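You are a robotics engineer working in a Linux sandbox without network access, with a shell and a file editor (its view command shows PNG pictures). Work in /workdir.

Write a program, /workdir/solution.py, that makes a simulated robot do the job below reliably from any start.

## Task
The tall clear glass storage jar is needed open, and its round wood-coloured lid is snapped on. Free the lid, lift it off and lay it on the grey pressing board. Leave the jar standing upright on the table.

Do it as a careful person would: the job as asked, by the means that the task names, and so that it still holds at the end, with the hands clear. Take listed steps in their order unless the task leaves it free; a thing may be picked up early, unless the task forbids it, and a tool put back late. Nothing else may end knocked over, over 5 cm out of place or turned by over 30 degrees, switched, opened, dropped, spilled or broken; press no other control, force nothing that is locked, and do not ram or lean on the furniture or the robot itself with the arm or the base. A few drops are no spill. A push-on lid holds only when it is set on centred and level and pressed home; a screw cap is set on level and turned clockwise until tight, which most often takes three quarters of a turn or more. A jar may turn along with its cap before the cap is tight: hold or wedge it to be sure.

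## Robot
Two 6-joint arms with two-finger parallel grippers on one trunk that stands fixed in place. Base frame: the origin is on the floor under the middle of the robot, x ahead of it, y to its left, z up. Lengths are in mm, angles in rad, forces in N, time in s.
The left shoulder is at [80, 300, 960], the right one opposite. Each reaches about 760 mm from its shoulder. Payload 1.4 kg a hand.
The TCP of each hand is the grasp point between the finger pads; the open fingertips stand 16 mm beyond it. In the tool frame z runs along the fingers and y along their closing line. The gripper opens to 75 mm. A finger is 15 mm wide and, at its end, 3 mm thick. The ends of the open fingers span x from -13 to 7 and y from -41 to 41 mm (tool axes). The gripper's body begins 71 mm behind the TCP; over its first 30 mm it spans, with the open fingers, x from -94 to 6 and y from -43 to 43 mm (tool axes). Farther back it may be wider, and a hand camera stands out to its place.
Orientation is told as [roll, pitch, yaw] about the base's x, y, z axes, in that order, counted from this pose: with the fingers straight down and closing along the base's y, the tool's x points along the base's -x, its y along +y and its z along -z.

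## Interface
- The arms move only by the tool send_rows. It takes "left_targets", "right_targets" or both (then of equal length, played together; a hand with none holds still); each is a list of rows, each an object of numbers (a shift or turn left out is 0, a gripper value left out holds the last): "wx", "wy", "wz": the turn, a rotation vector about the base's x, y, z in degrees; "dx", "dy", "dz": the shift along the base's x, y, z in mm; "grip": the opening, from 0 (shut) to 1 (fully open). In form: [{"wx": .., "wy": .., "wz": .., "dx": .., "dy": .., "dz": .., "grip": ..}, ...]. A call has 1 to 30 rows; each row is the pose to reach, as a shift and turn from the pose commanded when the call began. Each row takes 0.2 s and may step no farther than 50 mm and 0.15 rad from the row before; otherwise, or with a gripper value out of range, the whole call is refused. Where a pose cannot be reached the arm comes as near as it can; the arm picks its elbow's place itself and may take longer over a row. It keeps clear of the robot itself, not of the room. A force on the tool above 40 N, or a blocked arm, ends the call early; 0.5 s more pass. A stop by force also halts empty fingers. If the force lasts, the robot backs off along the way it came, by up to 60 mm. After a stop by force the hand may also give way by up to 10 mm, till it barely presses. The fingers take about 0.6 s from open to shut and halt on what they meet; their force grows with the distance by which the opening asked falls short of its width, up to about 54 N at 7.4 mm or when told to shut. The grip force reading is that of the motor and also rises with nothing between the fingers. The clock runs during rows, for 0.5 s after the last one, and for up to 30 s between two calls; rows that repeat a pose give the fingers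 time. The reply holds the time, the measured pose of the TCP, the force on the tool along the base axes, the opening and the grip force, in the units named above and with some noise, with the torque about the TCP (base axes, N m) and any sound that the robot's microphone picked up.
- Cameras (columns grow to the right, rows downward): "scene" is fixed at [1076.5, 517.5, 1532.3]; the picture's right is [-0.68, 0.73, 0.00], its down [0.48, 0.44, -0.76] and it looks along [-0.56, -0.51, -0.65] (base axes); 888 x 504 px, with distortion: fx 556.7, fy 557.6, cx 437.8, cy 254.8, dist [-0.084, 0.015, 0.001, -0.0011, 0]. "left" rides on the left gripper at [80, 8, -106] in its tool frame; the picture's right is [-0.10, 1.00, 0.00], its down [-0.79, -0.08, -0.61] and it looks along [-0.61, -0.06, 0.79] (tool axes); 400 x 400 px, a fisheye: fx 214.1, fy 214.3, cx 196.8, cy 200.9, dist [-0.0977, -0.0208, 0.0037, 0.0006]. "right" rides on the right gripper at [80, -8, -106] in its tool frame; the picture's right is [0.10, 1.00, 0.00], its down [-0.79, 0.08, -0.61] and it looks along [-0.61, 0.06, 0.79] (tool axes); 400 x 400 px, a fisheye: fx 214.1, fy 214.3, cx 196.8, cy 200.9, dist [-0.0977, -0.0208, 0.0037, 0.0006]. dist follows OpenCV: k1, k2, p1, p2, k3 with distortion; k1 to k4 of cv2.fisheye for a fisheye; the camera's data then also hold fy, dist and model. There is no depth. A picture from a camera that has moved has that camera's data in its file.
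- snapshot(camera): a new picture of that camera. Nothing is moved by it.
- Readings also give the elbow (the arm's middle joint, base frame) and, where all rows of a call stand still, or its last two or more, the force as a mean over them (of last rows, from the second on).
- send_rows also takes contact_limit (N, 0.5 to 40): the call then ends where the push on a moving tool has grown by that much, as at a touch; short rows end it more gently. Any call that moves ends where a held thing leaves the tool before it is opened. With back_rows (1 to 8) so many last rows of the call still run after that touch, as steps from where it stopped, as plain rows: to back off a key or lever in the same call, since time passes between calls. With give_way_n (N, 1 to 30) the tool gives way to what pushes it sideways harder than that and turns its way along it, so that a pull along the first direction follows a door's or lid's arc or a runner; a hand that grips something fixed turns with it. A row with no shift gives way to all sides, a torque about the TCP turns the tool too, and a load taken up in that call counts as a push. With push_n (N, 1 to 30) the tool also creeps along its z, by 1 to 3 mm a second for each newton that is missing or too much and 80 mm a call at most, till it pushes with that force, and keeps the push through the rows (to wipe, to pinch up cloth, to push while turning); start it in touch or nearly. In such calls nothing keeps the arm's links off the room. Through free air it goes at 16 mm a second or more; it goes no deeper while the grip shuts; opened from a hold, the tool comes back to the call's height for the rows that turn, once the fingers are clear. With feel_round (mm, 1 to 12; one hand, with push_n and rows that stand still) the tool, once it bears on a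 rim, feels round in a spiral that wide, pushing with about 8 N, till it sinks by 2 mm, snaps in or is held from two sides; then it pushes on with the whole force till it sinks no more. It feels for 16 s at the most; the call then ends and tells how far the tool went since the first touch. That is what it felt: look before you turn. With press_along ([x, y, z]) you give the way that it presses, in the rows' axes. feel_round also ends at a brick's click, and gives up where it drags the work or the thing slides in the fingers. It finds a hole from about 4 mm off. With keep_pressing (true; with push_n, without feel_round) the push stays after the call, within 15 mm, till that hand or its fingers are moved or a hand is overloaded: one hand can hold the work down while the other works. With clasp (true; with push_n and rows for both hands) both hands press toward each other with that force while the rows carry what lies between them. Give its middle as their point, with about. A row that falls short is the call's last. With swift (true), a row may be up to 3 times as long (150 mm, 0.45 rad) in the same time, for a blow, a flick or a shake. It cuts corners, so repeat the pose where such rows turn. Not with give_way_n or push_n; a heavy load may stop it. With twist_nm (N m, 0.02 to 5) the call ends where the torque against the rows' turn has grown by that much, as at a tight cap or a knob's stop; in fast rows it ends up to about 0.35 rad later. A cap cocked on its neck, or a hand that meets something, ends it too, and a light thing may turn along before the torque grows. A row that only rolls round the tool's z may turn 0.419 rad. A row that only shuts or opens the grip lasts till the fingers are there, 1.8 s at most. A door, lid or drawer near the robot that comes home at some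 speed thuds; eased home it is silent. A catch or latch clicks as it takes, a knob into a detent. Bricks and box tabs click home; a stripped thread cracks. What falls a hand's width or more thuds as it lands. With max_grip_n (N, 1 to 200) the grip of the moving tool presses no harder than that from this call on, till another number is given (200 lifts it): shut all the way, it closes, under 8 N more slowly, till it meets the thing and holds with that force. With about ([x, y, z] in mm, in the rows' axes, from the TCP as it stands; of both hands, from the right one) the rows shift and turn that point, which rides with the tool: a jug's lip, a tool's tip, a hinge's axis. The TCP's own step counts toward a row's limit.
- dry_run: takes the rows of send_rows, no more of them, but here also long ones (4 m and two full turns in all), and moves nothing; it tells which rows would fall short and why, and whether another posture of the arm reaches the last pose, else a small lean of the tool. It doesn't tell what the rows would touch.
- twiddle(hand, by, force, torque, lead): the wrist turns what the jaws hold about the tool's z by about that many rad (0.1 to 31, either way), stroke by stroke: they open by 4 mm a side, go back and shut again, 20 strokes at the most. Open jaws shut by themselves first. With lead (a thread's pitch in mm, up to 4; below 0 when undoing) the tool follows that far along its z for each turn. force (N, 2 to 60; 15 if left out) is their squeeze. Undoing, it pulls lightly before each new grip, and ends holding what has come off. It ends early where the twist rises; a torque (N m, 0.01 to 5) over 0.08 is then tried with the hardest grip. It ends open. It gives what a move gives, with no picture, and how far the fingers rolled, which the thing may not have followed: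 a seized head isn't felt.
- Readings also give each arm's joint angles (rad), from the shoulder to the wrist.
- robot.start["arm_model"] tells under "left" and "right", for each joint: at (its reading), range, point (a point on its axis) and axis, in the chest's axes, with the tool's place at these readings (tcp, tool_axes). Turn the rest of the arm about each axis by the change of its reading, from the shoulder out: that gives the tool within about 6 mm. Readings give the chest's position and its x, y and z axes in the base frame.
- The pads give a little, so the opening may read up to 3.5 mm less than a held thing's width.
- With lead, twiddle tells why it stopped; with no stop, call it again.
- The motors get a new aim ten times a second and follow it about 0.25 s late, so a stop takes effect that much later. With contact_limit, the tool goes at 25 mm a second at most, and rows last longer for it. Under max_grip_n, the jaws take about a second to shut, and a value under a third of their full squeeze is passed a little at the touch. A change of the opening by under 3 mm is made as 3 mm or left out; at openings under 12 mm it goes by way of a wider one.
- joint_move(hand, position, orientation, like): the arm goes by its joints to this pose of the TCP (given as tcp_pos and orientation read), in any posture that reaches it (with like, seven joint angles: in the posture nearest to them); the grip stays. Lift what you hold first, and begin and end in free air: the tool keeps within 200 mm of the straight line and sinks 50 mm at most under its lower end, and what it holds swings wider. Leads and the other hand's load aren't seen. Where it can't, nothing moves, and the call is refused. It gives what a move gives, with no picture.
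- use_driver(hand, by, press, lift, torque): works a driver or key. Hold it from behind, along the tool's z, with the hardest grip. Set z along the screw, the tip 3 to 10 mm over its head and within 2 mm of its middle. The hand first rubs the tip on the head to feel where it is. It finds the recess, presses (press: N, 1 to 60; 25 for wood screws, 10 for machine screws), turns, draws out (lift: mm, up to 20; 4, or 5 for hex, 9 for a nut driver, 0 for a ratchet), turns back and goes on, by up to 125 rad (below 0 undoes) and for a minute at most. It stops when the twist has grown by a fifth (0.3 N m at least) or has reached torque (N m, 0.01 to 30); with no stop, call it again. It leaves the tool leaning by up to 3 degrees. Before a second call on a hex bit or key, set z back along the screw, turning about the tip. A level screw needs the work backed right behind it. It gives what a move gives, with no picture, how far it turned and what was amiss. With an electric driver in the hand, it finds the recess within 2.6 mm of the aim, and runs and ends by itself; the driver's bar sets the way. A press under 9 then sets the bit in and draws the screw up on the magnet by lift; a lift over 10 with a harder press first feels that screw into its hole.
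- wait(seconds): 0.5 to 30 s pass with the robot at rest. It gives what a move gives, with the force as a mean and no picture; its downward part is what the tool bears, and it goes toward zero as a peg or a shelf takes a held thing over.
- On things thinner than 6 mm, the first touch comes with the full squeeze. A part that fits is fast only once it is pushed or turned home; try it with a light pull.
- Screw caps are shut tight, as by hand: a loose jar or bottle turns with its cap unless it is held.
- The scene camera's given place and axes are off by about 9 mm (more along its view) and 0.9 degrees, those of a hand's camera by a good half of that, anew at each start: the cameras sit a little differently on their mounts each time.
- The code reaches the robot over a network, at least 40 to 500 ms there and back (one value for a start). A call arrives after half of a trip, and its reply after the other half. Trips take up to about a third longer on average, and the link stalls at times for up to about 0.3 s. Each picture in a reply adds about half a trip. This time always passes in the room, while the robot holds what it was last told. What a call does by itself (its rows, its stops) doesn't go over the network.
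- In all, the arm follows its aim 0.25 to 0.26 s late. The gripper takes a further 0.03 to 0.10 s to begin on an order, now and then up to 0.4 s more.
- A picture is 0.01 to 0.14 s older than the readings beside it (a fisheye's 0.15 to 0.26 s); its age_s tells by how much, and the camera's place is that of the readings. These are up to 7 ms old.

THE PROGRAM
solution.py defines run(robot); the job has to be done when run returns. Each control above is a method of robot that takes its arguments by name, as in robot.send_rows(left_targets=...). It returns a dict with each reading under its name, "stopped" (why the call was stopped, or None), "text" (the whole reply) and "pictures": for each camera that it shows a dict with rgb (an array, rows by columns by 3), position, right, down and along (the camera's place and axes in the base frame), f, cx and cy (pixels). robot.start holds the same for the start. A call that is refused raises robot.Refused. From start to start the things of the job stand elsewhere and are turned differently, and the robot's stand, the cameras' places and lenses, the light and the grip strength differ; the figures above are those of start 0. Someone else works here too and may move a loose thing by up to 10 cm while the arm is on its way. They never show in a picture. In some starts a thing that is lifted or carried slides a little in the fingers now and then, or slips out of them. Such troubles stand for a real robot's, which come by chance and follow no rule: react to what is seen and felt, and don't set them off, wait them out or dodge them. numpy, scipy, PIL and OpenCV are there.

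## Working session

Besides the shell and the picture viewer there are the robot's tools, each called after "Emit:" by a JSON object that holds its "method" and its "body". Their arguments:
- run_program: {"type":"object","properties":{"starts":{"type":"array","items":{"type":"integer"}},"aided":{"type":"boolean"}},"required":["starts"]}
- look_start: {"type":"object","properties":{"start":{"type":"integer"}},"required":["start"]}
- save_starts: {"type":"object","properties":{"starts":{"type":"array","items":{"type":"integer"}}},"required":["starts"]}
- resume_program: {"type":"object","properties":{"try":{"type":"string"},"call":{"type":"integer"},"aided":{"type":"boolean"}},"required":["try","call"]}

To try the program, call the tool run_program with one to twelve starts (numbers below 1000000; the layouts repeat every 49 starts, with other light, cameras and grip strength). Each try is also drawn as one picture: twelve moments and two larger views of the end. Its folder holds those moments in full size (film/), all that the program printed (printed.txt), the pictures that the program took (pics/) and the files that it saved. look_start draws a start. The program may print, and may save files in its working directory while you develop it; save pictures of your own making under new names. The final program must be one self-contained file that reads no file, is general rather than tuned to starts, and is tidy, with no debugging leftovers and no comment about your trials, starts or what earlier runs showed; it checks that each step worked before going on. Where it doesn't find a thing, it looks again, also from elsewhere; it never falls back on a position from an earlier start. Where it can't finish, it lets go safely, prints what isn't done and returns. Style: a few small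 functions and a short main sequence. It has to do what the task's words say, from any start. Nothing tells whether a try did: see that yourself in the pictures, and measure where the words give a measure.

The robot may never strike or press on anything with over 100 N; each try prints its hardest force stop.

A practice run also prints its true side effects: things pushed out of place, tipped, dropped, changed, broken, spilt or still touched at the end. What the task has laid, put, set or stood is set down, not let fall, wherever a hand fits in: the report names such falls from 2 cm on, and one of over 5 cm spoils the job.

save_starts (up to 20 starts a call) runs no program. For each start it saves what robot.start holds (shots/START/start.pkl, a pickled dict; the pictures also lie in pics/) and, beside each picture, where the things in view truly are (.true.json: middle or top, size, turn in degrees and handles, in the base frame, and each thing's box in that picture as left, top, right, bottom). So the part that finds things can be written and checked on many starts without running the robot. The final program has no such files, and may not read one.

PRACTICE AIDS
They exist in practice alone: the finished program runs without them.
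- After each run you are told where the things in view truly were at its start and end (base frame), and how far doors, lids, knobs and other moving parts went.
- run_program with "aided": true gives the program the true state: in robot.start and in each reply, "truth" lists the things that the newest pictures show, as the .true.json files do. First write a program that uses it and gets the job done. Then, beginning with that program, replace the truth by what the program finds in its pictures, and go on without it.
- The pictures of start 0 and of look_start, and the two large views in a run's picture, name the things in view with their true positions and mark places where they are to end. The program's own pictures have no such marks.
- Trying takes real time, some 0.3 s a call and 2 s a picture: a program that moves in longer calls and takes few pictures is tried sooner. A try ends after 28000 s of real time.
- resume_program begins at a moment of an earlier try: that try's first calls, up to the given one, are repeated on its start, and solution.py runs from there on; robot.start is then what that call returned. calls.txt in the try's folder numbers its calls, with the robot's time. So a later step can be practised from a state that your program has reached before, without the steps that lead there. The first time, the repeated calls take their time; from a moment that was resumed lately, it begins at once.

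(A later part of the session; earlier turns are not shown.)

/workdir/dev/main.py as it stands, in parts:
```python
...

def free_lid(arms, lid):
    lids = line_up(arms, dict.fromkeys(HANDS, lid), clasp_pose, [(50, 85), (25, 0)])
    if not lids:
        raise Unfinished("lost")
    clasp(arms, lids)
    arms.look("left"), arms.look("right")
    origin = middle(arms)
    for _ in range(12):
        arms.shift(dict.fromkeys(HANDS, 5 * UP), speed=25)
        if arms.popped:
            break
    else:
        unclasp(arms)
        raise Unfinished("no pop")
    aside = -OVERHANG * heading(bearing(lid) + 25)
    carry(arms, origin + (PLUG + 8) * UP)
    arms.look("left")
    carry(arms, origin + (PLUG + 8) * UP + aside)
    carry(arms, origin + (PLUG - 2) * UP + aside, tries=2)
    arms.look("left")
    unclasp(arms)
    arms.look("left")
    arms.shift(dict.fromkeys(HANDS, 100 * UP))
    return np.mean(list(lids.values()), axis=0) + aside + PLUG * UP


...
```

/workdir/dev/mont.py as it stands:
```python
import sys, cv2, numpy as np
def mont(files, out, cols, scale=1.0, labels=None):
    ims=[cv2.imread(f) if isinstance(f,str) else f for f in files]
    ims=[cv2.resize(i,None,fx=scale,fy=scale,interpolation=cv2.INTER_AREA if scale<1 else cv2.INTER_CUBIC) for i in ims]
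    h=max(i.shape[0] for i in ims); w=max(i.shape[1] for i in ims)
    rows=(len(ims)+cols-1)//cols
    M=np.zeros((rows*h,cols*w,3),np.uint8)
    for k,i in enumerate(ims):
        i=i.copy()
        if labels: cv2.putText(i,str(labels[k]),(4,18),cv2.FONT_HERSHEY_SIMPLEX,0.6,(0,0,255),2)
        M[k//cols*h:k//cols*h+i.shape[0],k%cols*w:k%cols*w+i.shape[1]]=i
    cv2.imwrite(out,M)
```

```bash
cd /workdir; cut -c1-170 runs/011_start6/trace.txt | sed -n '22,200p' | sed 's/free_lid/f/'
```

```text
 16 f>line_up SNAP right gla[441.   7. 832.] t0 lid[441.   7. 917.] t0
        lid (array([443.3,  14.2, 920.2]), array([0., 0.]))
 17 f>clasp>go t18 | l d[ 10.2 -18.6   1.1] p[427.5  55.5 936.7] F[-3  1  0] w75 | r d[ 8.8 16.2  0.7] p[424.2 -39.5 929.2] F[-3 -3 -1] w75
 18 f>clasp>go t19 | l d[-0.4 -2.1 -2.8] p[427.9  51.5 937.1] F[-2  2  1] w75 | r d[3.7 1.1 3. ] p[427.4 -38.3 932.5] F[-4 -1 -1] w75
 19 f>clasp>go t20 | l d[-0.8  1.9 -3.2] p[428.1  52.5 935.6] F[ 2 -1  2] w75 | r d[ 0.5 -0.1 -0.3] p[427.3 -38.1 931.2] F[-3 -2  1] w75
 20 f>clasp t22 | l d[ 0. -4.  0.] p[426.6  49.7 933.6] F[-1  1  2] w75 | r d[0. 4. 0.] p[427.3 -35.7 931.6] F[-4 -2 -1] w75
 21 f>clasp t23 | l d[ 0. -4.  0.] p[427.3  49.5 932.5] F[-1  1  2] w75 | r d[0. 4. 0.] p[428.3 -34.6 930.9] F[-4 -3  0] w75
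 22 f>clasp t24 | l d[ 0. -4.  0.] p[428.   48.9 930.1] F[-3  3  2] w75 | r d[0. 4. 0.] p[429.1 -33.2 930. ] F[-5 -5  0] w75
 23 f>clasp t27 | l d[-20.1 -27.1   9.8] p[427.9  46.7 930.3] F[-3 10  4] w75 | r d[-18.7  30.5  11.7] p[429.2 -30.4 930.6] F[ -4 -11   3] w75
 24 f SNAP left gla[444.   8. 833.] t1 lid[446.   9. 918.] t1
 25 f SNAP right gla[444.   8. 833.] t1 lid[446.   9. 918.] t1
 26 f t29 | l d[0. 0. 5.] p[428.   46.8 930.6] F[-4 10  0] w75 | r d[0. 0. 5.] p[429.1 -30.3 930.9] F[ -3 -11   0] w75
 27 f t30 | l d[0. 0. 5.] p[426.3  47.1 931.1] F[-3 10 -1] w75 | r d[0. 0. 5.] p[427.3 -30.5 931.4] F[ -4 -10   0] w75
 28 f t32 | l d[0. 0. 5.] p[424.8  47.  932. ] F[-3 10 -1] w75 | r d[0. 0. 5.] p[425.8 -30.9 932. ] F[ -2 -10  -2] w75
 29 f t33 | l d[0. 0. 5.] p[423.7  47.2 934.1] F[-2  9 -3] w75 | r d[0. 0. 5.] p[424.7 -30.6 933.7] F[ -2 -10  -2] w75 !! heard: pop
 30 f>carry t35 | l d[ 4.9 -0.1 14.8] p[426.2  48.8 942.7] F[ 0  8 -3] w75 | r d[ 4.9 -0.1 14.8] p[428.  -29.4 946.4] F[-2 -8 -2] w75
 31 f>carry t36 | l d[ 2.2 -1.6  4.2] p[427.5  48.4 946.3] F[-1  9 -3] w75 | r d[ 2.2 -1.6  4.2] p[430.4 -29.3 954.3] F[-1 -7 -3] w75
 32 f>carry t38 | l d[ 0.4 -1.6 -1.6] p[427.7  48.2 946.6] F[-2 10 -3] w75 | r d[ 0.4 -1.6 -1.6] p[430.8 -29.6 954.6] F[-2 -8  0] w75
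 33 f SNAP left gla[441.   8. 832.] t0 lid[446.   9. 936.] t7
 34 f>carry t40 | l d[-34.6   3.3  -1.9] p[393.4  51.4 938.8] F[ 5  8 -4] w75 | r d[-34.6   3.3  -1.9] p[402.7 -16.6 977.1] F[ 6 -6  5] w75
 35 f>carry t42 | l d[-3.5 -5.3 -9.5] p[394.   47.4 935.7] F[ 5  9 -2] w75 | r d[-3.5 -5.3 -9.5] p[402.1 -17.9 976.9] F[ 2 -7  5] w75
 36 f>carry t43 | l d[-3.9 -2.7 -8. ] p[394.2  45.7 931.2] F[ 5 10  0] w75 | r d[-3.9 -2.7 -8. ] p[401.  -18.8 973.2] F[ 2 -6  5] w75
 37 f>carry t45 | l d[ -3.7  -1.5 -14. ] p[395.   42.9 926.9] F[ 3 11  2] w75 | r d[ -3.7  -1.5 -14. ] p[405.6 -19.  969.9] F[ 2 -9  8] w75
 38 f>carry t46 | l d[ -7.   -0.  -10.5] p[396.1  42.4 925. ] F[ 3 12  5] w75 | r d[ -7.   -0.  -10.5] p[405.4 -19.2 967.2] F[  1 -11   8] w75
 39 f SNAP left gla[437.   5. 832.] t0 lid[417.  12. 947.] t41
 40 f>unclasp t50 | l d[ 33.2  38.6 -13.8] p[399.6  46.1 922.1] F[-2  2  0] w75 | r d[ 41.9 -14.   30.9] p[408.4 -20.7 967.9] F[-2 -2  0] w75
 41 f>unclasp t52 | l d[-0. 35. -0.] p[398.9  76.6 918.3] F[ 2 -1 -1] w75 | r d[ -0. -35.  -0.] p[411.7 -51.5 967.5] F[4 2 1] w75
 42 f SNAP left gla[437.   5. 832.] t0 lid[427.   2. 926.] t34
 43 f t54 | l d[  0.   0. 100.] p[ 396.1   78.5 1012.5] F[-1  0 -2] w75 | r d[  0.   0. 100.] p[ 409.3  -54.  1060.7] F[ 0  0 -2] w75
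 44 park t55 | l d[ 0.   0.  17.5] p[ 396.4   78.5 1030.8] F[-4  0 -4] w75 | r d[0. 0. 0.] p[ 409.3  -54.  1060.8] F[-1  0 -2] w75
 45 park>go t58 | l d[-105.4  221.5   15.5] p[ 291.8  297.1 1050.8] F[-1 -2 -2] w75 | r d[-118.3 -246.   -14.5] p[ 289.8 -296.6 1052.9] F[-4  1 -6] w75
 46  SNAP scene gla[437.   5. 832.] t0 lid[427.   2. 926.] t34
 47 take_lid>line_up>go t63 | l d[   9.7 -263.9  -28.4] p[ 300.6   37.6 1028.3] F[ 0 -2  3] w75
 48 take_lid>line_up SNAP left gla[437.   5. 832.] t0 lid[427.   2. 926.] t34
        lid (array([429.3,   0.2, 926.7]), array([-8.7, 31.3]))
 49 take_lid>line_up>go t65 | l d[ 56.1 -13.9  66.7] p[ 356.6   23.9 1091.2] F[-3  4 -3] w75
 50 take_lid>line_up SNAP left gla[437.   5. 832.] t0 lid[427.   2. 926.] t34
        lid (array([500.6,  27.1, 992. ]), array([0.6, 1.4]))
 51 take_lid>line_up>go t67 | l d[37.8  8.5 -4.4] p[ 394.7   31.9 1087.3] F[-3  3 -2] w75
 52 take_lid>line_up SNAP left gla[437.   5. 832.] t0 lid[427.   2. 926.] t34
        lid (array([506.2,  28.2, 973.5]), array([0.3, 0.5]))
 53 take_lid>line_up>go t69 | l d[  3.7   1.3 -21.6] p[ 397.5   29.6 1070.6] F[0 0 1] w75
 54 take_lid>line_up SNAP left gla[437.   5. 832.] t0 lid[427.   2. 926.] t34
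        lid (array([499.1,  25.2, 970.8]), array([-0.1, -0.1]))
 55 take_lid>line_up>go t71 | l d[  11.7    0.3 -101.9] p[409.3  31.4 963.9] F[ 2 -1  1] w75
 56 take_lid>line_up>go t72 | l d[-0.1 -1.5  4.8] p[408.6  32.4 961.3] F[ 2 -3  0] w75
 57 take_lid>line_up>go t74 | l d[ 0.6 -2.5  7.4] p[407.7  31.6 964.5] F[ 0  0 -4] w75
 58 take_lid>line_up SNAP left gla[437.   4. 832.] t0 lid[431.   2. 924.] t21
        lid (array([448.8,   3.8, 945.5]), array([  0. , -10.2]))
```

```bash
cd /workdir; ls; ls dev runs; cat dev/main.py
```

```text
dev
pics
runs
shots
solution.py
start0
dev:
cam.py
col.py
e1.py
e2.py
e3.py
e4.py
kin.py
lib.py
m0.png
m1.png
main.py
mont.py
reach.py
reach2.py
reach3.py
refit.py
spy.py
stiff.py
tips.py
view.py
vis.py

runs:
004_start6
005_start6
006_start6
007_start12
007_start17
007_start18
007_start21
007_start35
007_start40
007_start46
007_start5
008_start6
009_start6
010_start6
011_start6
"""Open the glass jar and lay its lid on the pressing board.

The lid is wider than a gripper. Both hands clasp its side, pull it free and set it back on
the rim so that it overhangs; the left hand then takes it by its faces and lays it down.
Lengths are in mm, angles in degrees.
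"""
import cv2
import numpy as np
from scipy.optimize import least_squares
from scipy.spatial import ConvexHull
from scipy.spatial.transform import Rotation

HANDS = ("left", "right")
UP = np.array([0.0, 0.0, 1.0])
TABLE_Z, BOARD_Z, RIM_Z = 750.0, 761.0, 914.0
LID_RADIUS, FLANGE, PLUG = 50.0, 15.5, 10.0
TIP = np.array([6.5, 0.0, 15.0])                  # between the fingertips, tool frame
SHOULDER = np.array([60.0, 300.0, 960.0])         # of the left arm
STIFFNESS = np.array([80, 80, 80, 80, 10, 10, 10]) * 1e3    # of the joints, N mm / rad
CLASP_HEADING = {"left": -70, "right": 70}
INWARD = {"left": np.array([0.0, -1.0, 0.0]), "right": np.array([0.0, 1.0, 0.0])}
CLASP_PITCH, CLASP_DEPTH, SQUEEZE = 32, 36.0, 11.0
OVERHANG, PINCH_DEPTH, PINCH_PITCH, LAY_PITCH = 35.0, 23.0, 12, 30


class Unfinished(Exception):
    """Tells why the job cannot go on."""


def heading(angle):
    return np.array([np.cos(np.radians(angle)), np.sin(np.radians(angle)), 0.0])


def bearing(point):
    return np.degrees(np.arctan2(point[1] - SHOULDER[1], point[0] - SHOULDER[0]))


def tips_at(point, angle, pitch, roll=0):
    """The pose with the fingertips at a point, heading that way and dipped by pitch."""
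    turn = Rotation.from_euler("ZYZ", [angle, 90 + pitch, roll], degrees=True)
    return point - turn.apply(TIP), turn


# ---------------------------------------------------------------- pictures

def project(pic, points):
    """The pixels at which a picture shows points of the base frame."""
    axes = np.array([pic["right"], pic["down"], pic["along"]])
    x, y, z = axes @ (np.atleast_2d(points) - pic["position"]).T
    k = pic["dist"]
    if pic["model"] == "fisheye":
        r = np.hypot(x, y) + 1e-9
        angle = np.arctan2(r, z)
        scale = angle * np.polyval([*k[::-1], 1], angle ** 2) / r
    else:
        scale = np.polyval([k[4], k[1], k[0], 1], np.minimum((x * x + y * y) / (z * z), 2)) / z
    return np.c_[pic["f"] * x * scale + pic["cx"], pic["fy"] * y * scale + pic["cy"]]


def balanced(pic):
    """The picture's colours, scaled so that the white table top is 1."""
    rgb = cv2.GaussianBlur(pic["rgb"].astype(np.float32), (0, 0), 0.8)
    light = rgb.min(2)
    return rgb / np.median(rgb[light >= np.percentile(light, 80)], axis=0)


def outside(pixels, shape):
    """How far each pixel lies outside the convex hull of a shape."""
    sides = ConvexHull(shape).equations
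    return (pixels @ sides[:, :2].T + sides[:, 2]).max(1)


def fit_lid(pic, outline, level):
    """The middle and tilt of a flange with that outline, and the misfit."""
    ring = np.array([LID_RADIUS * heading(angle) for angle in range(0, 360, 9)])
    edge = outline[outside(outline, outline) > -2]

    def misfit(x):
        flange = np.vstack([ring + side * (FLANGE + x[5]) / 2 * UP for side in (-1, 1)])
        shape = project(pic, x[:3] + Rotation.from_rotvec([*x[3:5], 0]).apply(flange))
        return np.r_[outside(edge, shape) + 1.2, x[3:] * ([2000, 2000, 0.5] if level else [15, 15, 100])]

    (u, v), radius = cv2.minEnclosingCircle(outline.astype(np.float32))
    ray = np.array([u - pic["cx"], v - pic["cy"], pic["f"]]) @ [pic["right"], pic["down"], pic["along"]]
    fit = least_squares(misfit, [*(pic["position"] + ray * LID_RADIUS / radius), 0, 0, 0],
                        loss="soft_l1", f_scale=0.7, x_scale=[1, 1, 1, 0.02, 0.02, 1], max_nfev=40)
    return fit.x[:3], Rotation.from_rotvec([*fit.x[3:5], 0]), np.abs(fit.fun).mean() / radius


def find_lid(pic, level=True):
    """The middle and tilt of the lid's flange, or None."""
    r, g, b = balanced(pic).transpose(2, 0, 1)
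    wood = np.minimum(g - b - 0.6 * (r - g), 3 * (r - g) + 0.5 * (g - b)) > np.minimum(0.095 * (r + 0.1), 0.075)
    wood = cv2.morphologyEx(wood.astype(np.uint8), cv2.MORPH_OPEN, np.ones((5, 5)))
    outlines = cv2.findContours(wood, cv2.RETR_EXTERNAL, cv2.CHAIN_APPROX_NONE)[0]
    fits = [fit_lid(pic, o[:, 0].astype(float), level) for o in outlines if cv2.contourArea(o) > 300]
    fits = [f for f in fits if f[2] < 0.05 and np.all(np.abs(f[0] - [600, 50, 860]) < [400, 450, 170])]
    return min(fits, key=lambda f: f[2])[:2] if fits else None


def find_board(pic):
    """Points on the grey board and their distances from its edge."""
    cell = 5.0
    grid = np.mgrid[350:1100:cell, -300:600:cell, BOARD_Z:BOARD_Z + 1][..., 0].transpose(1, 2, 0)
    pixels = project(pic, grid.reshape(-1, 3)).astype(np.float32).reshape(*grid.shape[:2], 2)
    top = cv2.remap(balanced(pic), pixels, None, cv2.INTER_LINEAR)
    grey = (np.abs(top.mean(2) - 0.66) < 0.12) & (np.ptp(top, axis=2) < 0.07)
    grey = cv2.morphologyEx(grey.astype(np.uint8), cv2.MORPH_OPEN, np.ones((11, 11)))
    outlines = cv2.findContours(grey, cv2.RETR_EXTERNAL, cv2.CHAIN_APPROX_SIMPLE)[0]
    board = np.zeros_like(grey)
    if outlines:
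        cv2.fillConvexPoly(board, cv2.convexHull(max(outlines, key=cv2.contourArea)), 1)
    return grid[board > 0], cell * cv2.distanceTransform(board, cv2.DIST_L2, 5)[board > 0]


def choose_spot(points, margins, jar):
    """A spot well inside the board, and a heading that keeps the hand off the jar."""
    options = []
    for swing in (0, -10, -20, -30):
        angles = bearing(points.T) + swing
        back = -np.array([heading(angle) for angle in angles])
        to_jar = (jar - points) * [1, 1, 0]
        clearance = np.linalg.norm(to_jar - np.clip((to_jar * back).sum(1), 0, 320)[:, None] * back, axis=1)
        reach = np.linalg.norm(points - SHOULDER, axis=1)
        score = np.minimum(margins, 125) + 1.5 * np.minimum(clearance, 195) - 0.2 * np.maximum(reach, 620) + 0.3 * swing
        options.append((score.max(), points[score.argmax()], angles[score.argmax()]))
    return max(options, key=lambda option: option[0])[1:]


def find_fingertip(grey, pixel):
    """The end of the dark finger that rises toward that pixel."""
    u, v = pixel.round().astype(int) - 22
    window = grey[v:v + 52, u:u + 45]
    dark = window < (np.percentile(window[-10:], 10) + np.median(window[:10])) / 2
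    labels = cv2.connectedComponents(dark.astype(np.uint8))[1]
    rows, columns = np.nonzero(labels == np.bincount(labels[-1][dark[-1]], minlength=1).argmax())
    return u + columns[rows <= rows.min() + 1].mean(), v + rows.min()


# ---------------------------------------------------------------- the robot

class Arms:
    """Moves by the readings and looks with corrected hand cameras."""

    def __init__(self, robot):
        self.robot, self.reading, self.popped = robot, robot.start, False
        self.lean = {hand: Rotation.identity() for hand in HANDS}   # from the read to the true attitude
        self.mount = {hand: np.zeros(3) for hand in HANDS}          # camera's offset, tool frame
        self.strain = {hand: np.zeros(6) for hand in HANDS}         # commanded but not made

    def pose(self, hand):
        turn = Rotation.from_euler("xyz", self.reading[hand + "_orientation"]) * Rotation.from_euler("y", np.pi)
        return np.array(self.reading[hand + "_tcp_pos"], float), self.lean[hand] * turn

    def point(self, hand, local=TIP):
        position, turn = self.pose(hand)
        return position + turn.apply(local)

    def way(self, hand, position, turn):
        """The shift and the rotation vector from a hand's pose to another."""
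        here, attitude = self.pose(hand)
        return np.r_[position - here, (turn * attitude.inv()).as_rotvec(degrees=True)]

    def shift(self, moves, speed=200, grip=None):
        """Add a shift, or a shift and a rotation vector, to each hand's command."""
        moves = {hand: np.r_[move, 0, 0, 0][:6] for hand, move in moves.items()}
        count = max(max(np.linalg.norm(m[:3]) * 5 / speed, np.linalg.norm(m[3:]) / 7) for m in moves.values())
        shares = [*np.linspace(0, 1, min(int(count), 28) + 2)[1:], 1]
        extra = {} if grip is None else {"grip": grip}
        before = {hand: self.pose(hand) for hand in moves}
        self.reading = self.robot.send_rows(**{
            hand + "_targets": [dict(zip(("dx", "dy", "dz", "wx", "wy", "wz"), (move * s).tolist()), **extra) for s in shares]
            for hand, move in moves.items()})
        self.popped |= "heard: pop" in self.reading["text"]
        for hand, move in moves.items():
            self.strain[hand] += move + self.way(hand, *before[hand])

    def go(self, goals, speed=200, tries=1, grip=None):
        """Move to poses, again while the soft joints leave a hand short of its own."""
        for attempt in range(tries):
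            moves = {hand: self.way(hand, *goal) for hand, goal in goals.items()}
            if attempt and max(np.linalg.norm(m[:3]) for m in moves.values()) < 2:
                break
            self.shift(moves, speed, grip)

    def give(self, hand, force, where):
        """The change of command with which a hand pushes with a force through a point."""
        model = self.robot.start["arm_model"][hand]
        turn, origin, axes, points = Rotation.identity(), np.array(self.reading["chest position"]), [], []
        for angle, at, point, axis in zip(self.reading[hand + "_joint angles"], model["at"], model["point"], model["axis"]):
            axes.append(turn.apply(axis))
            points.append(origin + turn.apply(point))
            turn = turn * Rotation.from_rotvec(np.multiply(axis, angle - at))
            origin = points[-1] - turn.apply(point)
        bend = np.cross(axes, where - points) @ force / STIFFNESS
        return np.r_[bend @ np.cross(axes, self.pose(hand)[0] - points), np.degrees(bend @ axes)]

    def look(self, camera):
        pic = dict(self.robot.snapshot(camera=camera)["pictures"][camera])
        if camera in HANDS:
            position, turn = self.pose(camera)
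            pic.update({axis: self.lean[camera].apply(pic[axis]) for axis in ("right", "down", "along")})
            pic["position"] = position + self.lean[camera].apply(pic["position"] - position) + turn.apply(self.mount[camera])
        return pic

    def calibrate(self, hand):
        """Find where a hand's camera sits, from its view of the open fingertips."""
        pic, turn = self.look(hand), self.pose(hand)[1]
        grey = np.maximum(balanced(pic), balanced(self.robot.start["pictures"][hand])).max(2)
        tips = np.array([self.point(hand, TIP + [0, side * 39.5, 0]) for side in (-1, 1)])
        seen = [find_fingertip(grey, pixel) for pixel in project(pic, tips)]
        self.mount[hand] += least_squares(lambda x: (project(pic, tips - turn.apply(x)) - seen).ravel(), np.zeros(3)).x


# ---------------------------------------------------------------- steps

def park(arms):
    """Lift both hands and draw them back, clear of the table and of the scene camera's view."""
    arms.shift({hand: max(1030 - arms.pose(hand)[0][2], 0) * UP for hand in HANDS})
    arms.go({hand: tips_at(np.array([290, side * 300, 1030]), 0, 70) for hand, side in zip(HANDS, (1, -1))}, grip=1)


def line_up(arms, lids, pose_for, stations):
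    """Steer hands by their cameras through stations (distance, height) before the lid.

    The first station lies above the lid and also levels the hands. Returns where each
    hand sees the lid, or None if it was lost or was moved.
    """
    for number, station in enumerate(stations):
        for _ in range(4):
            arms.go({hand: pose_for(hand, lids[hand], *station) for hand in lids}, speed=100 if number else 200, tries=3 if number else 1)
            seen = {hand: find_lid(arms.look(hand), level=number > 0) for hand in lids}
            if None in seen.values():
                return None
            for hand, (middle, tilt) in seen.items():
                position = arms.pose(hand)[0]
                arms.lean[hand] = tilt.inv() * arms.lean[hand]
                seen[hand] = position + tilt.inv().apply(middle - position)
            change = np.array([seen[hand] - lids[hand] for hand in lids])
            lids = seen
            if number and np.abs(change).max() > 25:
                return None
            if np.all(np.abs(change) < ([8, 8, 3] if number else 15)):
                break
    return lids


def clasp_pose(hand, lid, distance, height):
    angle = CLASP_HEADING[hand]
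    return tips_at(lid - (CLASP_DEPTH + distance) * heading(angle) + height * UP, angle, CLASP_PITCH)


def pinch_pose(hand, lid, distance, height):
    angle = bearing(lid) + 25
    return tips_at(lid - (LID_RADIUS + distance) * heading(angle) + (height - PLUG / 2) * UP, angle, PINCH_PITCH + height / 7, 90)


def middle(arms):
    return np.mean([arms.point(hand) for hand in HANDS], axis=0)


def carry(arms, goal, tries=3):
    """Move the clasping hands together until their middle is at the goal."""
    for _ in range(tries):
        if np.linalg.norm(goal - middle(arms)) > 2:
            arms.shift(dict.fromkeys(HANDS, goal - middle(arms)), speed=25)


def clasp(arms, lids):
    """Close in on the lid's side until both hands bear on it, then squeeze."""
    arms.go({hand: clasp_pose(hand, lids[hand] - 10 * INWARD[hand], 0, -1.5) for hand in HANDS}, speed=25, tries=3)
    arms.strain = {hand: np.zeros(6) for hand in HANDS}
    for _ in range(9):
        arms.shift({hand: 4 * INWARD[hand] for hand in HANDS}, speed=20)
        if sum(arms.strain[hand][:3] @ INWARD[hand] for hand in HANDS) > 14:
            arms.shift({hand: arms.give(hand, SQUEEZE * (INWARD[hand] - 0.2 * UP), lids[hand]) - arms.strain[hand] * [0, 1, 0, 0, 0, 0]
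                        for hand in HANDS}, speed=25)
            return True
    return False


def unclasp(arms):
    arms.shift({hand: -arms.strain[hand] for hand in HANDS}, speed=25)
    arms.shift({hand: -35 * INWARD[hand] for hand in HANDS}, speed=40)


def free_lid(arms, lid):
    lids = line_up(arms, dict.fromkeys(HANDS, lid), clasp_pose, [(50, 85), (25, 0)])
    if not lids:
        raise Unfinished("lost")
    clasp(arms, lids)
    arms.look("left"), arms.look("right")
    origin = middle(arms)
    for _ in range(12):
        arms.shift(dict.fromkeys(HANDS, 5 * UP), speed=25)
        if arms.popped:
            break
    else:
        unclasp(arms)
        raise Unfinished("no pop")
    aside = -OVERHANG * heading(bearing(lid) + 25)
    carry(arms, origin + (PLUG + 8) * UP)
    arms.look("left")
    carry(arms, origin + (PLUG + 8) * UP + aside)
    carry(arms, origin + (PLUG - 2) * UP + aside, tries=2)
    arms.look("left")
    unclasp(arms)
    arms.look("left")
    arms.shift(dict.fromkeys(HANDS, 100 * UP))
    return np.mean(list(lids.values()), axis=0) + aside + PLUG * UP


def holding(arms):
    return 15 < arms.reading["left_gripper_width"] < 35


def take_lid(arms, lid):
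    lids = line_up(arms, {"left": lid}, pinch_pose, [(45, 90), (25, 0)])
    if not lids:
        raise Unfinished("lost")
    arms.go({"left": pinch_pose("left", lids["left"], -PINCH_DEPTH, 0)}, speed=40, tries=2)
    arms.look("left")
    arms.shift({"left": 0 * UP}, grip=0)
    arms.look("left")
    arms.shift({"left": 70 * UP}, speed=70)
    arms.look("left")
    return holding(arms)


def touch_down(arms, local):
    """Lower the left hand until a point that rides with it rests on something."""
    start = arms.point("left", local)[2]
    for step in range(1, 13):
        arms.shift({"left": -7 * UP}, speed=35)
        if arms.point("left", local)[2] - (start - 7 * step) > 9:
            return True
    return False


def lay_lid(arms, spot, angle):
    tips = spot - (LID_RADIUS - PINCH_DEPTH) * heading(angle)
    arms.go({"left": tips_at(tips + 240 * UP, angle, LAY_PITCH, 90)}, speed=150)
    arms.look("left")
    arms.go({"left": tips_at(tips + 85 * UP, angle, LAY_PITCH, 90)}, speed=100)
    touch_down(arms, TIP + [0, -12, 2 * LID_RADIUS - PINCH_DEPTH])
    arms.look("left")
    arms.shift({"left": 0 * UP}, grip=0.7)
    arms.look("left")
    touch_down(arms, TIP + [0, -29, 0])
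    arms.look("left")
    arms.shift({"left": 12 * UP})
    arms.shift({"left": -55 * heading(angle)}, speed=40)
    arms.look("left")


def run(robot):
    arms = Arms(robot)
    park(arms)
    for hand in HANDS:
        arms.calibrate(hand)
    lid = find_lid(arms.look("scene"))[0]
    lid[2] = RIM_Z + FLANGE / 2
    lid = free_lid(arms, lid)
    park(arms)
    board = find_board(arms.look("scene"))
    if not take_lid(arms, lid):
        raise Unfinished("not held")
    lay_lid(arms, *choose_spot(*board, lid + OVERHANG * heading(bearing(lid) + 25)))
    park(arms)
    find_lid(arms.look("scene"))
```

```bash
cd /workdir; cat dev/spy.py; cat dev/view.py; cat dev/kin.py
```

```text
# ======================= development wrapper =======================
import pickle as _pickle, sys as _sys, traceback as _tb
np.set_printoptions(precision=1, suppress=True, linewidth=200)
_run = run
class _Spy:
    def __init__(s, robot):
        s.r = robot; s.start = robot.start; s.Refused = robot.Refused; s.log = [dict(robot.start)]; s.out = open('trace.txt', 'w'); s.n = 0
    def say(s, *a): print(*a, file=s.out); s.out.flush()
    def __getattr__(s, name):
        def call(**kw):
            rep = getattr(s.r, name)(**kw); s.n += 1
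            st = [f.name + ':' + str(f.lineno) for f in _tb.extract_stack()[:-1] if f.filename == _tb.extract_stack()[-1].filename and f.name not in ('run', 'shift', 'look')]
            s.log.append(dict(rep, call=name, kw=kw, stack=st))
            line = '%3d %s ' % (s.n, '>'.join(x.split(':')[0] for x in st))
            if name == 'snapshot':
                line += 'SNAP ' + kw['camera'] + ' ' + ' '.join('%s%s t%s' % (t['name'][:3], np.array(t['centre']), t['tilt']) for t in rep.get('truth') or [] if t['name'] in ('lid', 'glass storage jar'))
            elif 'clock' in rep:
                line += 't%.0f' % rep['clock']
                for h in HANDS:
                    if h + '_targets' in kw:
                        r = kw[h + '_targets'][-1]
                        line += ' | %s d%s p%s F%s w%.0f' % (h[0], np.array([r.get(k, 0) for k in ('dx', 'dy', 'dz')]), np.array(rep[h + '_tcp_pos']), np.array(rep[h + '_force']).round().astype(int), rep[h + '_gripper_width'])
                if rep['stopped']: line += ' STOPPED ' + str(rep['stopped'])
                for l in rep['text'].split('\n'):
                    if not l.startswith(('clock', 'left', 'right', 'chest')): line += ' !! ' + l
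            s.say(line)
            return rep
        return call
_find = find_lid
def run(robot):
    global find_lid
    spy = _Spy(robot)
    def find_lid(pic, *a, **k):
        r = _find(pic, *a, **k); spy.log[-1]['used'] = {q: v for q, v in pic.items() if q != 'rgb'}; spy.log[-1]['fit'] = r
        spy.say('        lid', None if r is None else (r[0], r[1].as_rotvec(degrees=True)[:2]))
        return r
    try:
        _run(spy)
    except Exception:
        print(_tb.format_exc()[-600:])
    _pickle.dump(spy.log, open('log.pkl', 'wb'))
import sys; sys.path.insert(0,'/workdir/dev')
import pickle, numpy as np, cv2
from main import *
from mont import mont
def draw(p,c,tilt,im,k):
    for z in (-7.75,7.75):
        uv=project(p,c+tilt.apply([50*heading(a)+z*UP for a in range(0,360,6)]))
        cv2.polylines(im,[((uv*k+(k-1)/2)*16).round().astype(np.int32)],True,(255,0,0),1,cv2.LINE_AA,4)
if __name__=='__main__':
    log=pickle.load(open(f'/workdir/runs/{sys.argv[1]}/log.pkl','rb'))
    ids=[int(a) for a in sys.argv[2].split(',')] if len(sys.argv)>2 and sys.argv[2]!='all' else [i for i,r in enumerate(log) if r.get('call')=='snapshot']
    full=len(sys.argv)>3
    ims=[]
    for i in ids:
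        (c,p),=log[i]['pictures'].items(); k=1 if full else 2
        im=cv2.resize(p['rgb'][...,::-1],None,fx=k,fy=k,interpolation=cv2.INTER_CUBIC)
        if log[i].get('fit'): draw(log[i]['used'],*log[i]['fit'][:2],im,k)
        ims.append(cv2.resize(im,(400,227)) if c=='scene' else im if full else im[200:480,200:600])
    mont(ims,'/workdir/dev/m0.png',4,1,ids)
import pickle, numpy as np
from scipy.spatial.transform import Rotation as Rot
from scipy.optimize import least_squares
S=pickle.load(open('/workdir/shots/0/start.pkl','rb'))
R0=np.diag([-1.,1,-1])
class Arm:
    def __init__(s,side,start=S):
        m=start['arm_model'][side]; s.m=m
        s.idx=[0,1,3,4,5,6]
        s.at=np.array(m['at'])[s.idx]; s.ax=np.array(m['axis'])[s.idx]; s.ax/=np.linalg.norm(s.ax,axis=1)[:,None]
        s.pt=np.array(m['point'])[s.idx]+[0,0,960]
        s.rng=np.array(m['range'])[s.idx]
        s.tcp=np.array(m['tcp'])+[0,0,960]; s.R=np.array(m['tool_axes']).T
    def fk(s,q,full=False):
        R=np.eye(3); t=np.zeros(3); pts=[];axs=[]
        for a,p,d in zip(s.ax,s.pt,q-s.at):
            pts.append(R@p+t); axs.append(R@a)
            r=Rot.from_rotvec(a*d).as_matrix()
            t=t+R@(p-r@p); R=R@r
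        if full: return R@s.tcp+t,R@s.R,np.array(pts),np.array(axs)
        return R@s.tcp+t,R@s.R
    def jac(s,q):
        p,R,pts,axs=s.fk(q,True)
        return np.vstack([np.cross(axs,p-pts).T,axs.T])
    def ik(s,p,R,q0=None):
        q=s.at.copy() if q0 is None else q0.copy()
        for i in range(100):
            P,Q,pts,axs=s.fk(q,True)
            e=np.r_[p-P,200*Rot.from_matrix(R@Q.T).as_rotvec()]
            if np.linalg.norm(e)<0.3: break
            J=np.vstack([np.cross(axs,P-pts).T,200*axs.T])
            d=np.linalg.solve(J.T@J+100*np.eye(6),J.T@e)
            d*=min(1,0.3/np.abs(d).max())
            q=np.clip(q+d,s.rng[:,0],s.rng[:,1])
        return q,np.linalg.norm(e)
def frame(az,pitch,flip=False):
    """fingers point along azimuth az (deg), pitched down by pitch (deg); closing line level; tool x down/back"""
    a=np.radians(az);b=np.radians(pitch)
    z=np.array([np.cos(a)*np.cos(b),np.sin(a)*np.cos(b),-np.sin(b)])
    y=np.array([-np.sin(a),np.cos(a),0])
    if flip:y=-y
    return np.column_stack([np.cross(y,z),y,z])
```

```bash
cd /workdir; cut -c1-260 runs/009_start6/trace.txt | sed -n 15,60p; echo; cut -c1-260 runs/011_start6/trace.txt | sed -n 15,50p
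```

```text
 11 free_lid>line_up SNAP right gla[441.   7. 832.] t0 lid[441.   7. 917.] t0
        lid (array([443.8,  17. , 919.8]), array([ 0.6, -0.1]))
 12 free_lid>line_up>go t13 | l d[  6.1 -18.3 -80.6] p[418.9  67.2 942.5] F[1 1 2] w75 | r d[  2.9  16.8 -87.4] p[418.1 -51.9 938.6] F[2 0 2] w75
 13 free_lid>line_up>go t14 | l d[-0.5 -0.1 -7.8] p[416.1  67.8 930.1] F[-2  2  0] w75 | r d[ 1.4  1.7 -6.3] p[419.5 -49.6 931.9] F[ 0 -1  2] w75
 14 free_lid>line_up>go t15 | l d[ 2.3 -0.7  4.6] p[418.6  66.6 933.9] F[-2  1  0] w75 | r d[ 0.  -0.6  0.4] p[419.5 -49.7 931.9] F[1 0 2] w75
 15 free_lid>line_up SNAP left gla[441.   7. 832.] t0 lid[441.   7. 917.] t0
        lid (array([442. ,  -1.7, 922.6]), array([ 0., -0.]))
 16 free_lid>line_up SNAP right gla[441.   7. 832.] t0 lid[441.   7. 917.] t0
        lid (array([443.7,  19.1, 919.9]), array([0., 0.]))
 17 free_lid>go t18 | l d[  7.6 -24.8   2.1] p[427.8  47.5 937.1] F[-4  5  0] w75 | r d[ 8.4 25.3  1.5] p[426.9 -34.  926.1] F[-2 -4  0] w75
 18 free_lid>go t20 | l d[-1.6 -5.7 -1.1] p[428.7  46.7 937.2] F[-3  7  2] w75 | r d[1.  9.6 7.3] p[429.  -33.  926.9] F[-4 -7  1] w75
 19 free_lid>go t21 | l d[-2.5 -4.9 -1.2] p[429.1  46.5 937.1] F[-2  8  3] w75 | r d[-1.1  8.6  6.5] p[429.3 -32.3 927.2] F[-1 -8  1] w75
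 20 free_lid t22 | l d[ 0. -4.  0.] p[429.6  46.2 936.9] F[-4  8  4] w75 | r d[0. 4. 0.] p[429.8 -31.9 926.9] F[ -4 -10   1] w75
 21 free_lid SNAP left gla[446.   7. 832.] t1 lid[447.   8. 917.] t1
 22 free_lid SNAP right gla[446.   7. 832.] t1 lid[447.   8. 917.] t1
 23 free_lid t25 | l d[ -5.3 -18.8  11.7] p[431.9  44.7 937.8] F[-5 15  5] w75 | r d[-4.2 20.3 12.8] p[432.7 -29.5 927. ] F[ -4 -13   1] w75
 24 free_lid SNAP left gla[450.   8. 832.] t0 lid[450.   8. 917.] t0
 25 free_lid SNAP right gla[450.   8. 832.] t0 lid[450.   8. 917.] t0
 26 free_lid t27 | l d[0. 0. 5.] p[432.   44.6 938.1] F[-5 14  2] w75 | r d[0. 0. 5.] p[432.7 -29.5 927.3] F[ -5 -15  -1] w75
 27 free_lid t29 | l d[0. 0. 5.] p[432.5  44.9 939.7] F[-4 13  0] w75 | r d[0. 0. 5.] p[433.1 -29.2 928.9] F[ -4 -14  -2] w75 !! heard: pop
 28 free_lid SNAP left gla[450.   9. 832.] t0 lid[451.   9. 918.] t0
 29 free_lid>carry t31 | l d[-0.5 -0.3 16.1] p[432.2  44.7 946.7] F[ 0 12 -1] w75 | r d[-0.5 -0.3 16.1] p[432.8 -29.1 935. ] F[  0 -12  -4] w75
 30 free_lid>carry t32 | l d[ 0.1 -0.3  9.7] p[432.7  44.6 957.2] F[ 0 12 -2] w75 | r d[ 0.1 -0.3  9.7] p[433.7 -29.  944.4] F[  1 -11  -5] w75
 31 free_lid SNAP left gla[449.   9. 832.] t0 lid[451.   9. 933.] t1
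 32 free_lid SNAP right gla[449.   9. 832.] t0 lid[451.   9. 933.] t1
 33 free_lid>carry t36 | l d[-36.2   5.4  -0.2] p[397.9  49.  960.5] F[ 3 11  2] w75 | r d[-36.2   5.4  -0.2] p[398.4 -23.8 945.8] F[  6 -10  -2] w75
 34 free_lid>carry t37 | l d[-1.1  0.7 -2.4] p[396.9  49.4 959. ] F[ 3 11  3] w75 | r d[-1.1  0.7 -2.4] p[397.1 -23.4 944.4] F[ 5 -9 -1] w75
 35 free_lid>carry t38 | l d[ -0.    0.3 -12. ] p[396.5  49.2 953.3] F[ 0 11  3] w75 | r d[ -0.    0.3 -12. ] p[396.7 -23.3 938.4] F[  1 -11   0] w75
 36 free_lid>carry t40 | l d[ 0.2  0.4 -6.2] p[397.3  49.  951.3] F[-1 12  5] w75 | r d[ 0.2  0.4 -6.2] p[397.9 -22.8 937.6] F[  1 -12   2] w75
 37 free_lid>carry t41 | l d[-0.9  0.2 -4.9] p[398.8  49.2 950.6] F[-1 13  8] w75 | r d[-0.9  0.2 -4.9] p[399.4 -22.5 936.9] F[ -1 -13   6] w75
 38 free_lid SNAP left gla[451.   9. 832.] t0 lid[418.  15. 927.] t0
 39 free_lid SNAP right gla[451.   9. 832.] t0 lid[418.  15. 927.] t0
 40 free_lid t44 | l d[  5.3  18.8 -11.7] p[399.4  50.5 950.2] F[-2  7  6] w75 | r d[  4.2 -20.3 -12.8] p[400.1 -23.4 936.7] F[ 4 -7  2] w75
 41 free_lid t45 | l d[-12.   32.9  -0. ] p[375.4  65.5 943.1] F[ 4 -2  0] w75 | r d[-12.  -32.9  -0. ] p[376.4 -28.9 949.4] F[3 2 0] w75 !! heard: thud
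 42 free_lid SNAP left gla[452.   8. 832.] t0
 43 free_lid SNAP right gla[452.   8. 832.] t0
 44 free_lid t48 | l d[  0.   0. 100.] p[ 371.5   68.7 1036.8] F[-2  0 -3] w75 | r d[  0.   0. 100.] p[ 376.3  -27.4 1045.2] F[ 1  0 -3] w75
 45 park t49 | l d[0. 0. 0.] p[ 371.5   68.7 1036.9] F[ 0 -1 -3] w75 | r d[0. 0. 0.] p[ 376.3  -27.4 1045.3] F[ 1 -1 -2] w75
 46 park>go t52 | l d[-80.5 231.3   9.4] p[ 291.8  297.2 1052.7] F[-3 -1 -4] w75 | r d[ -85.3 -272.6    1. ] p[ 290.5 -300.3 1053.4] F[-2  1 -2] w75
 47  SNAP scene gla[452.   8. 832.] t0

 11 free_lid>line_up SNAP right gla[441.   7. 832.] t0 lid[441.   7. 917.] t0
        lid (array([443.2,  12.7, 921.1]), array([ 0.7, -0.6]))
 12 free_lid>line_up>go t13 | l d[  5.  -22.2 -82.9] p[415.2  71.4 940.1] F[1 1 2] w75 | r d[  3.5  19.6 -88.1] p[417.  -55.9 939.5] F[2 0 3] w75
 13 free_lid>line_up>go t14 | l d[ 1.6  0.6 -5.3] p[414.5  72.6 929.9] F[-4  1  0] w75 | r d[ 1.1  1.3 -6.3] p[417.3 -54.6 931. ] F[ 2 -1  2] w75
 14 free_lid>line_up>go t15 | l d[ 2.3 -0.6  4.9] p[416.9  72.  932.8] F[-2  0  0] w75 | r d[0.8 0.  2.2] p[419.1 -54.6 931.5] F[-5 -1  0] w75
 15 free_lid>line_up SNAP left gla[441.   7. 832.] t0 lid[441.   7. 917.] t0
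        lid (array([442.6,   0.8, 922. ]), array([ 0., -0.]))
 16 free_lid>line_up SNAP right gla[441.   7. 832.] t0 lid[441.   7. 917.] t0
        lid (array([443.3,  14.2, 920.2]), array([0., 0.]))
 17 free_lid>clasp>go t18 | l d[ 10.2 -18.6   1.1] p[427.5  55.5 936.7] F[-3  1  0] w75 | r d[ 8.8 16.2  0.7] p[424.2 -39.5 929.2] F[-3 -3 -1] w75
 18 free_lid>clasp>go t19 | l d[-0.4 -2.1 -2.8] p[427.9  51.5 937.1] F[-2  2  1] w75 | r d[3.7 1.1 3. ] p[427.4 -38.3 932.5] F[-4 -1 -1] w75
 19 free_lid>clasp>go t20 | l d[-0.8  1.9 -3.2] p[428.1  52.5 935.6] F[ 2 -1  2] w75 | r d[ 0.5 -0.1 -0.3] p[427.3 -38.1 931.2] F[-3 -2  1] w75
 20 free_lid>clasp t22 | l d[ 0. -4.  0.] p[426.6  49.7 933.6] F[-1  1  2] w75 | r d[0. 4. 0.] p[427.3 -35.7 931.6] F[-4 -2 -1] w75
 21 free_lid>clasp t23 | l d[ 0. -4.  0.] p[427.3  49.5 932.5] F[-1  1  2] w75 | r d[0. 4. 0.] p[428.3 -34.6 930.9] F[-4 -3  0] w75
 22 free_lid>clasp t24 | l d[ 0. -4.  0.] p[428.   48.9 930.1] F[-3  3  2] w75 | r d[0. 4. 0.] p[429.1 -33.2 930. ] F[-5 -5  0] w75
 23 free_lid>clasp t27 | l d[-20.1 -27.1   9.8] p[427.9  46.7 930.3] F[-3 10  4] w75 | r d[-18.7  30.5  11.7] p[429.2 -30.4 930.6] F[ -4 -11   3] w75
 24 free_lid SNAP left gla[444.   8. 833.] t1 lid[446.   9. 918.] t1
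 25 free_lid SNAP right gla[444.   8. 833.] t1 lid[446.   9. 918.] t1
 26 free_lid t29 | l d[0. 0. 5.] p[428.   46.8 930.6] F[-4 10  0] w75 | r d[0. 0. 5.] p[429.1 -30.3 930.9] F[ -3 -11   0] w75
 27 free_lid t30 | l d[0. 0. 5.] p[426.3  47.1 931.1] F[-3 10 -1] w75 | r d[0. 0. 5.] p[427.3 -30.5 931.4] F[ -4 -10   0] w75
 28 free_lid t32 | l d[0. 0. 5.] p[424.8  47.  932. ] F[-3 10 -1] w75 | r d[0. 0. 5.] p[425.8 -30.9 932. ] F[ -2 -10  -2] w75
 29 free_lid t33 | l d[0. 0. 5.] p[423.7  47.2 934.1] F[-2  9 -3] w75 | r d[0. 0. 5.] p[424.7 -30.6 933.7] F[ -2 -10  -2] w75 !! heard: pop
 30 free_lid>carry t35 | l d[ 4.9 -0.1 14.8] p[426.2  48.8 942.7] F[ 0  8 -3] w75 | r d[ 4.9 -0.1 14.8] p[428.  -29.4 946.4] F[-2 -8 -2] w75
 31 free_lid>carry t36 | l d[ 2.2 -1.6  4.2] p[427.5  48.4 946.3] F[-1  9 -3] w75 | r d[ 2.2 -1.6  4.2] p[430.4 -29.3 954.3] F[-1 -7 -3] w75
 32 free_lid>carry t38 | l d[ 0.4 -1.6 -1.6] p[427.7  48.2 946.6] F[-2 10 -3] w75 | r d[ 0.4 -1.6 -1.6] p[430.8 -29.6 954.6] F[-2 -8  0] w75
 33 free_lid SNAP left gla[441.   8. 832.] t0 lid[446.   9. 936.] t7
 34 free_lid>carry t40 | l d[-34.6   3.3  -1.9] p[393.4  51.4 938.8] F[ 5  8 -4] w75 | r d[-34.6   3.3  -1.9] p[402.7 -16.6 977.1] F[ 6 -6  5] w75
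 35 free_lid>carry t42 | l d[-3.5 -5.3 -9.5] p[394.   47.4 935.7] F[ 5  9 -2] w75 | r d[-3.5 -5.3 -9.5] p[402.1 -17.9 976.9] F[ 2 -7  5] w75
 36 free_lid>carry t43 | l d[-3.9 -2.7 -8. ] p[394.2  45.7 931.2] F[ 5 10  0] w75 | r d[-3.9 -2.7 -8. ] p[401.  -18.8 973.2] F[ 2 -6  5] w75
 37 free_lid>carry t45 | l d[ -3.7  -1.5 -14. ] p[395.   42.9 926.9] F[ 3 11  2] w75 | r d[ -3.7  -1.5 -14. ] p[405.6 -19.  969.9] F[ 2 -9  8] w75
 38 free_lid>carry t46 | l d[ -7.   -0.  -10.5] p[396.1  42.4 925. ] F[ 3 12  5] w75 | r d[ -7.   -0.  -10.5] p[405.4 -19.2 967.2] F[  1 -11   8] w75
 39 free_lid SNAP left gla[437.   5. 832.] t0 lid[417.  12. 947.] t41
 40 free_lid>unclasp t50 | l d[ 33.2  38.6 -13.8] p[399.6  46.1 922.1] F[-2  2  0] w75 | r d[ 41.9 -14.   30.9] p[408.4 -20.7 967.9] F[-2 -2  0] w75
 41 free_lid>unclasp t52 | l d[-0. 35. -0.] p[398.9  76.6 918.3] F[ 2 -1 -1] w75 | r d[ -0. -35.  -0.] p[411.7 -51.5 967.5] F[4 2 1] w75
 42 free_lid SNAP left gla[437.   5. 832.] t0 lid[427.   2. 926.] t34
 43 free_lid t54 | l d[  0.   0. 100.] p[ 396.1   78.5 1012.5] F[-1  0 -2] w75 | r d[  0.   0. 100.] p[ 409.3  -54.  1060.7] F[ 0  0 -2] w75
```

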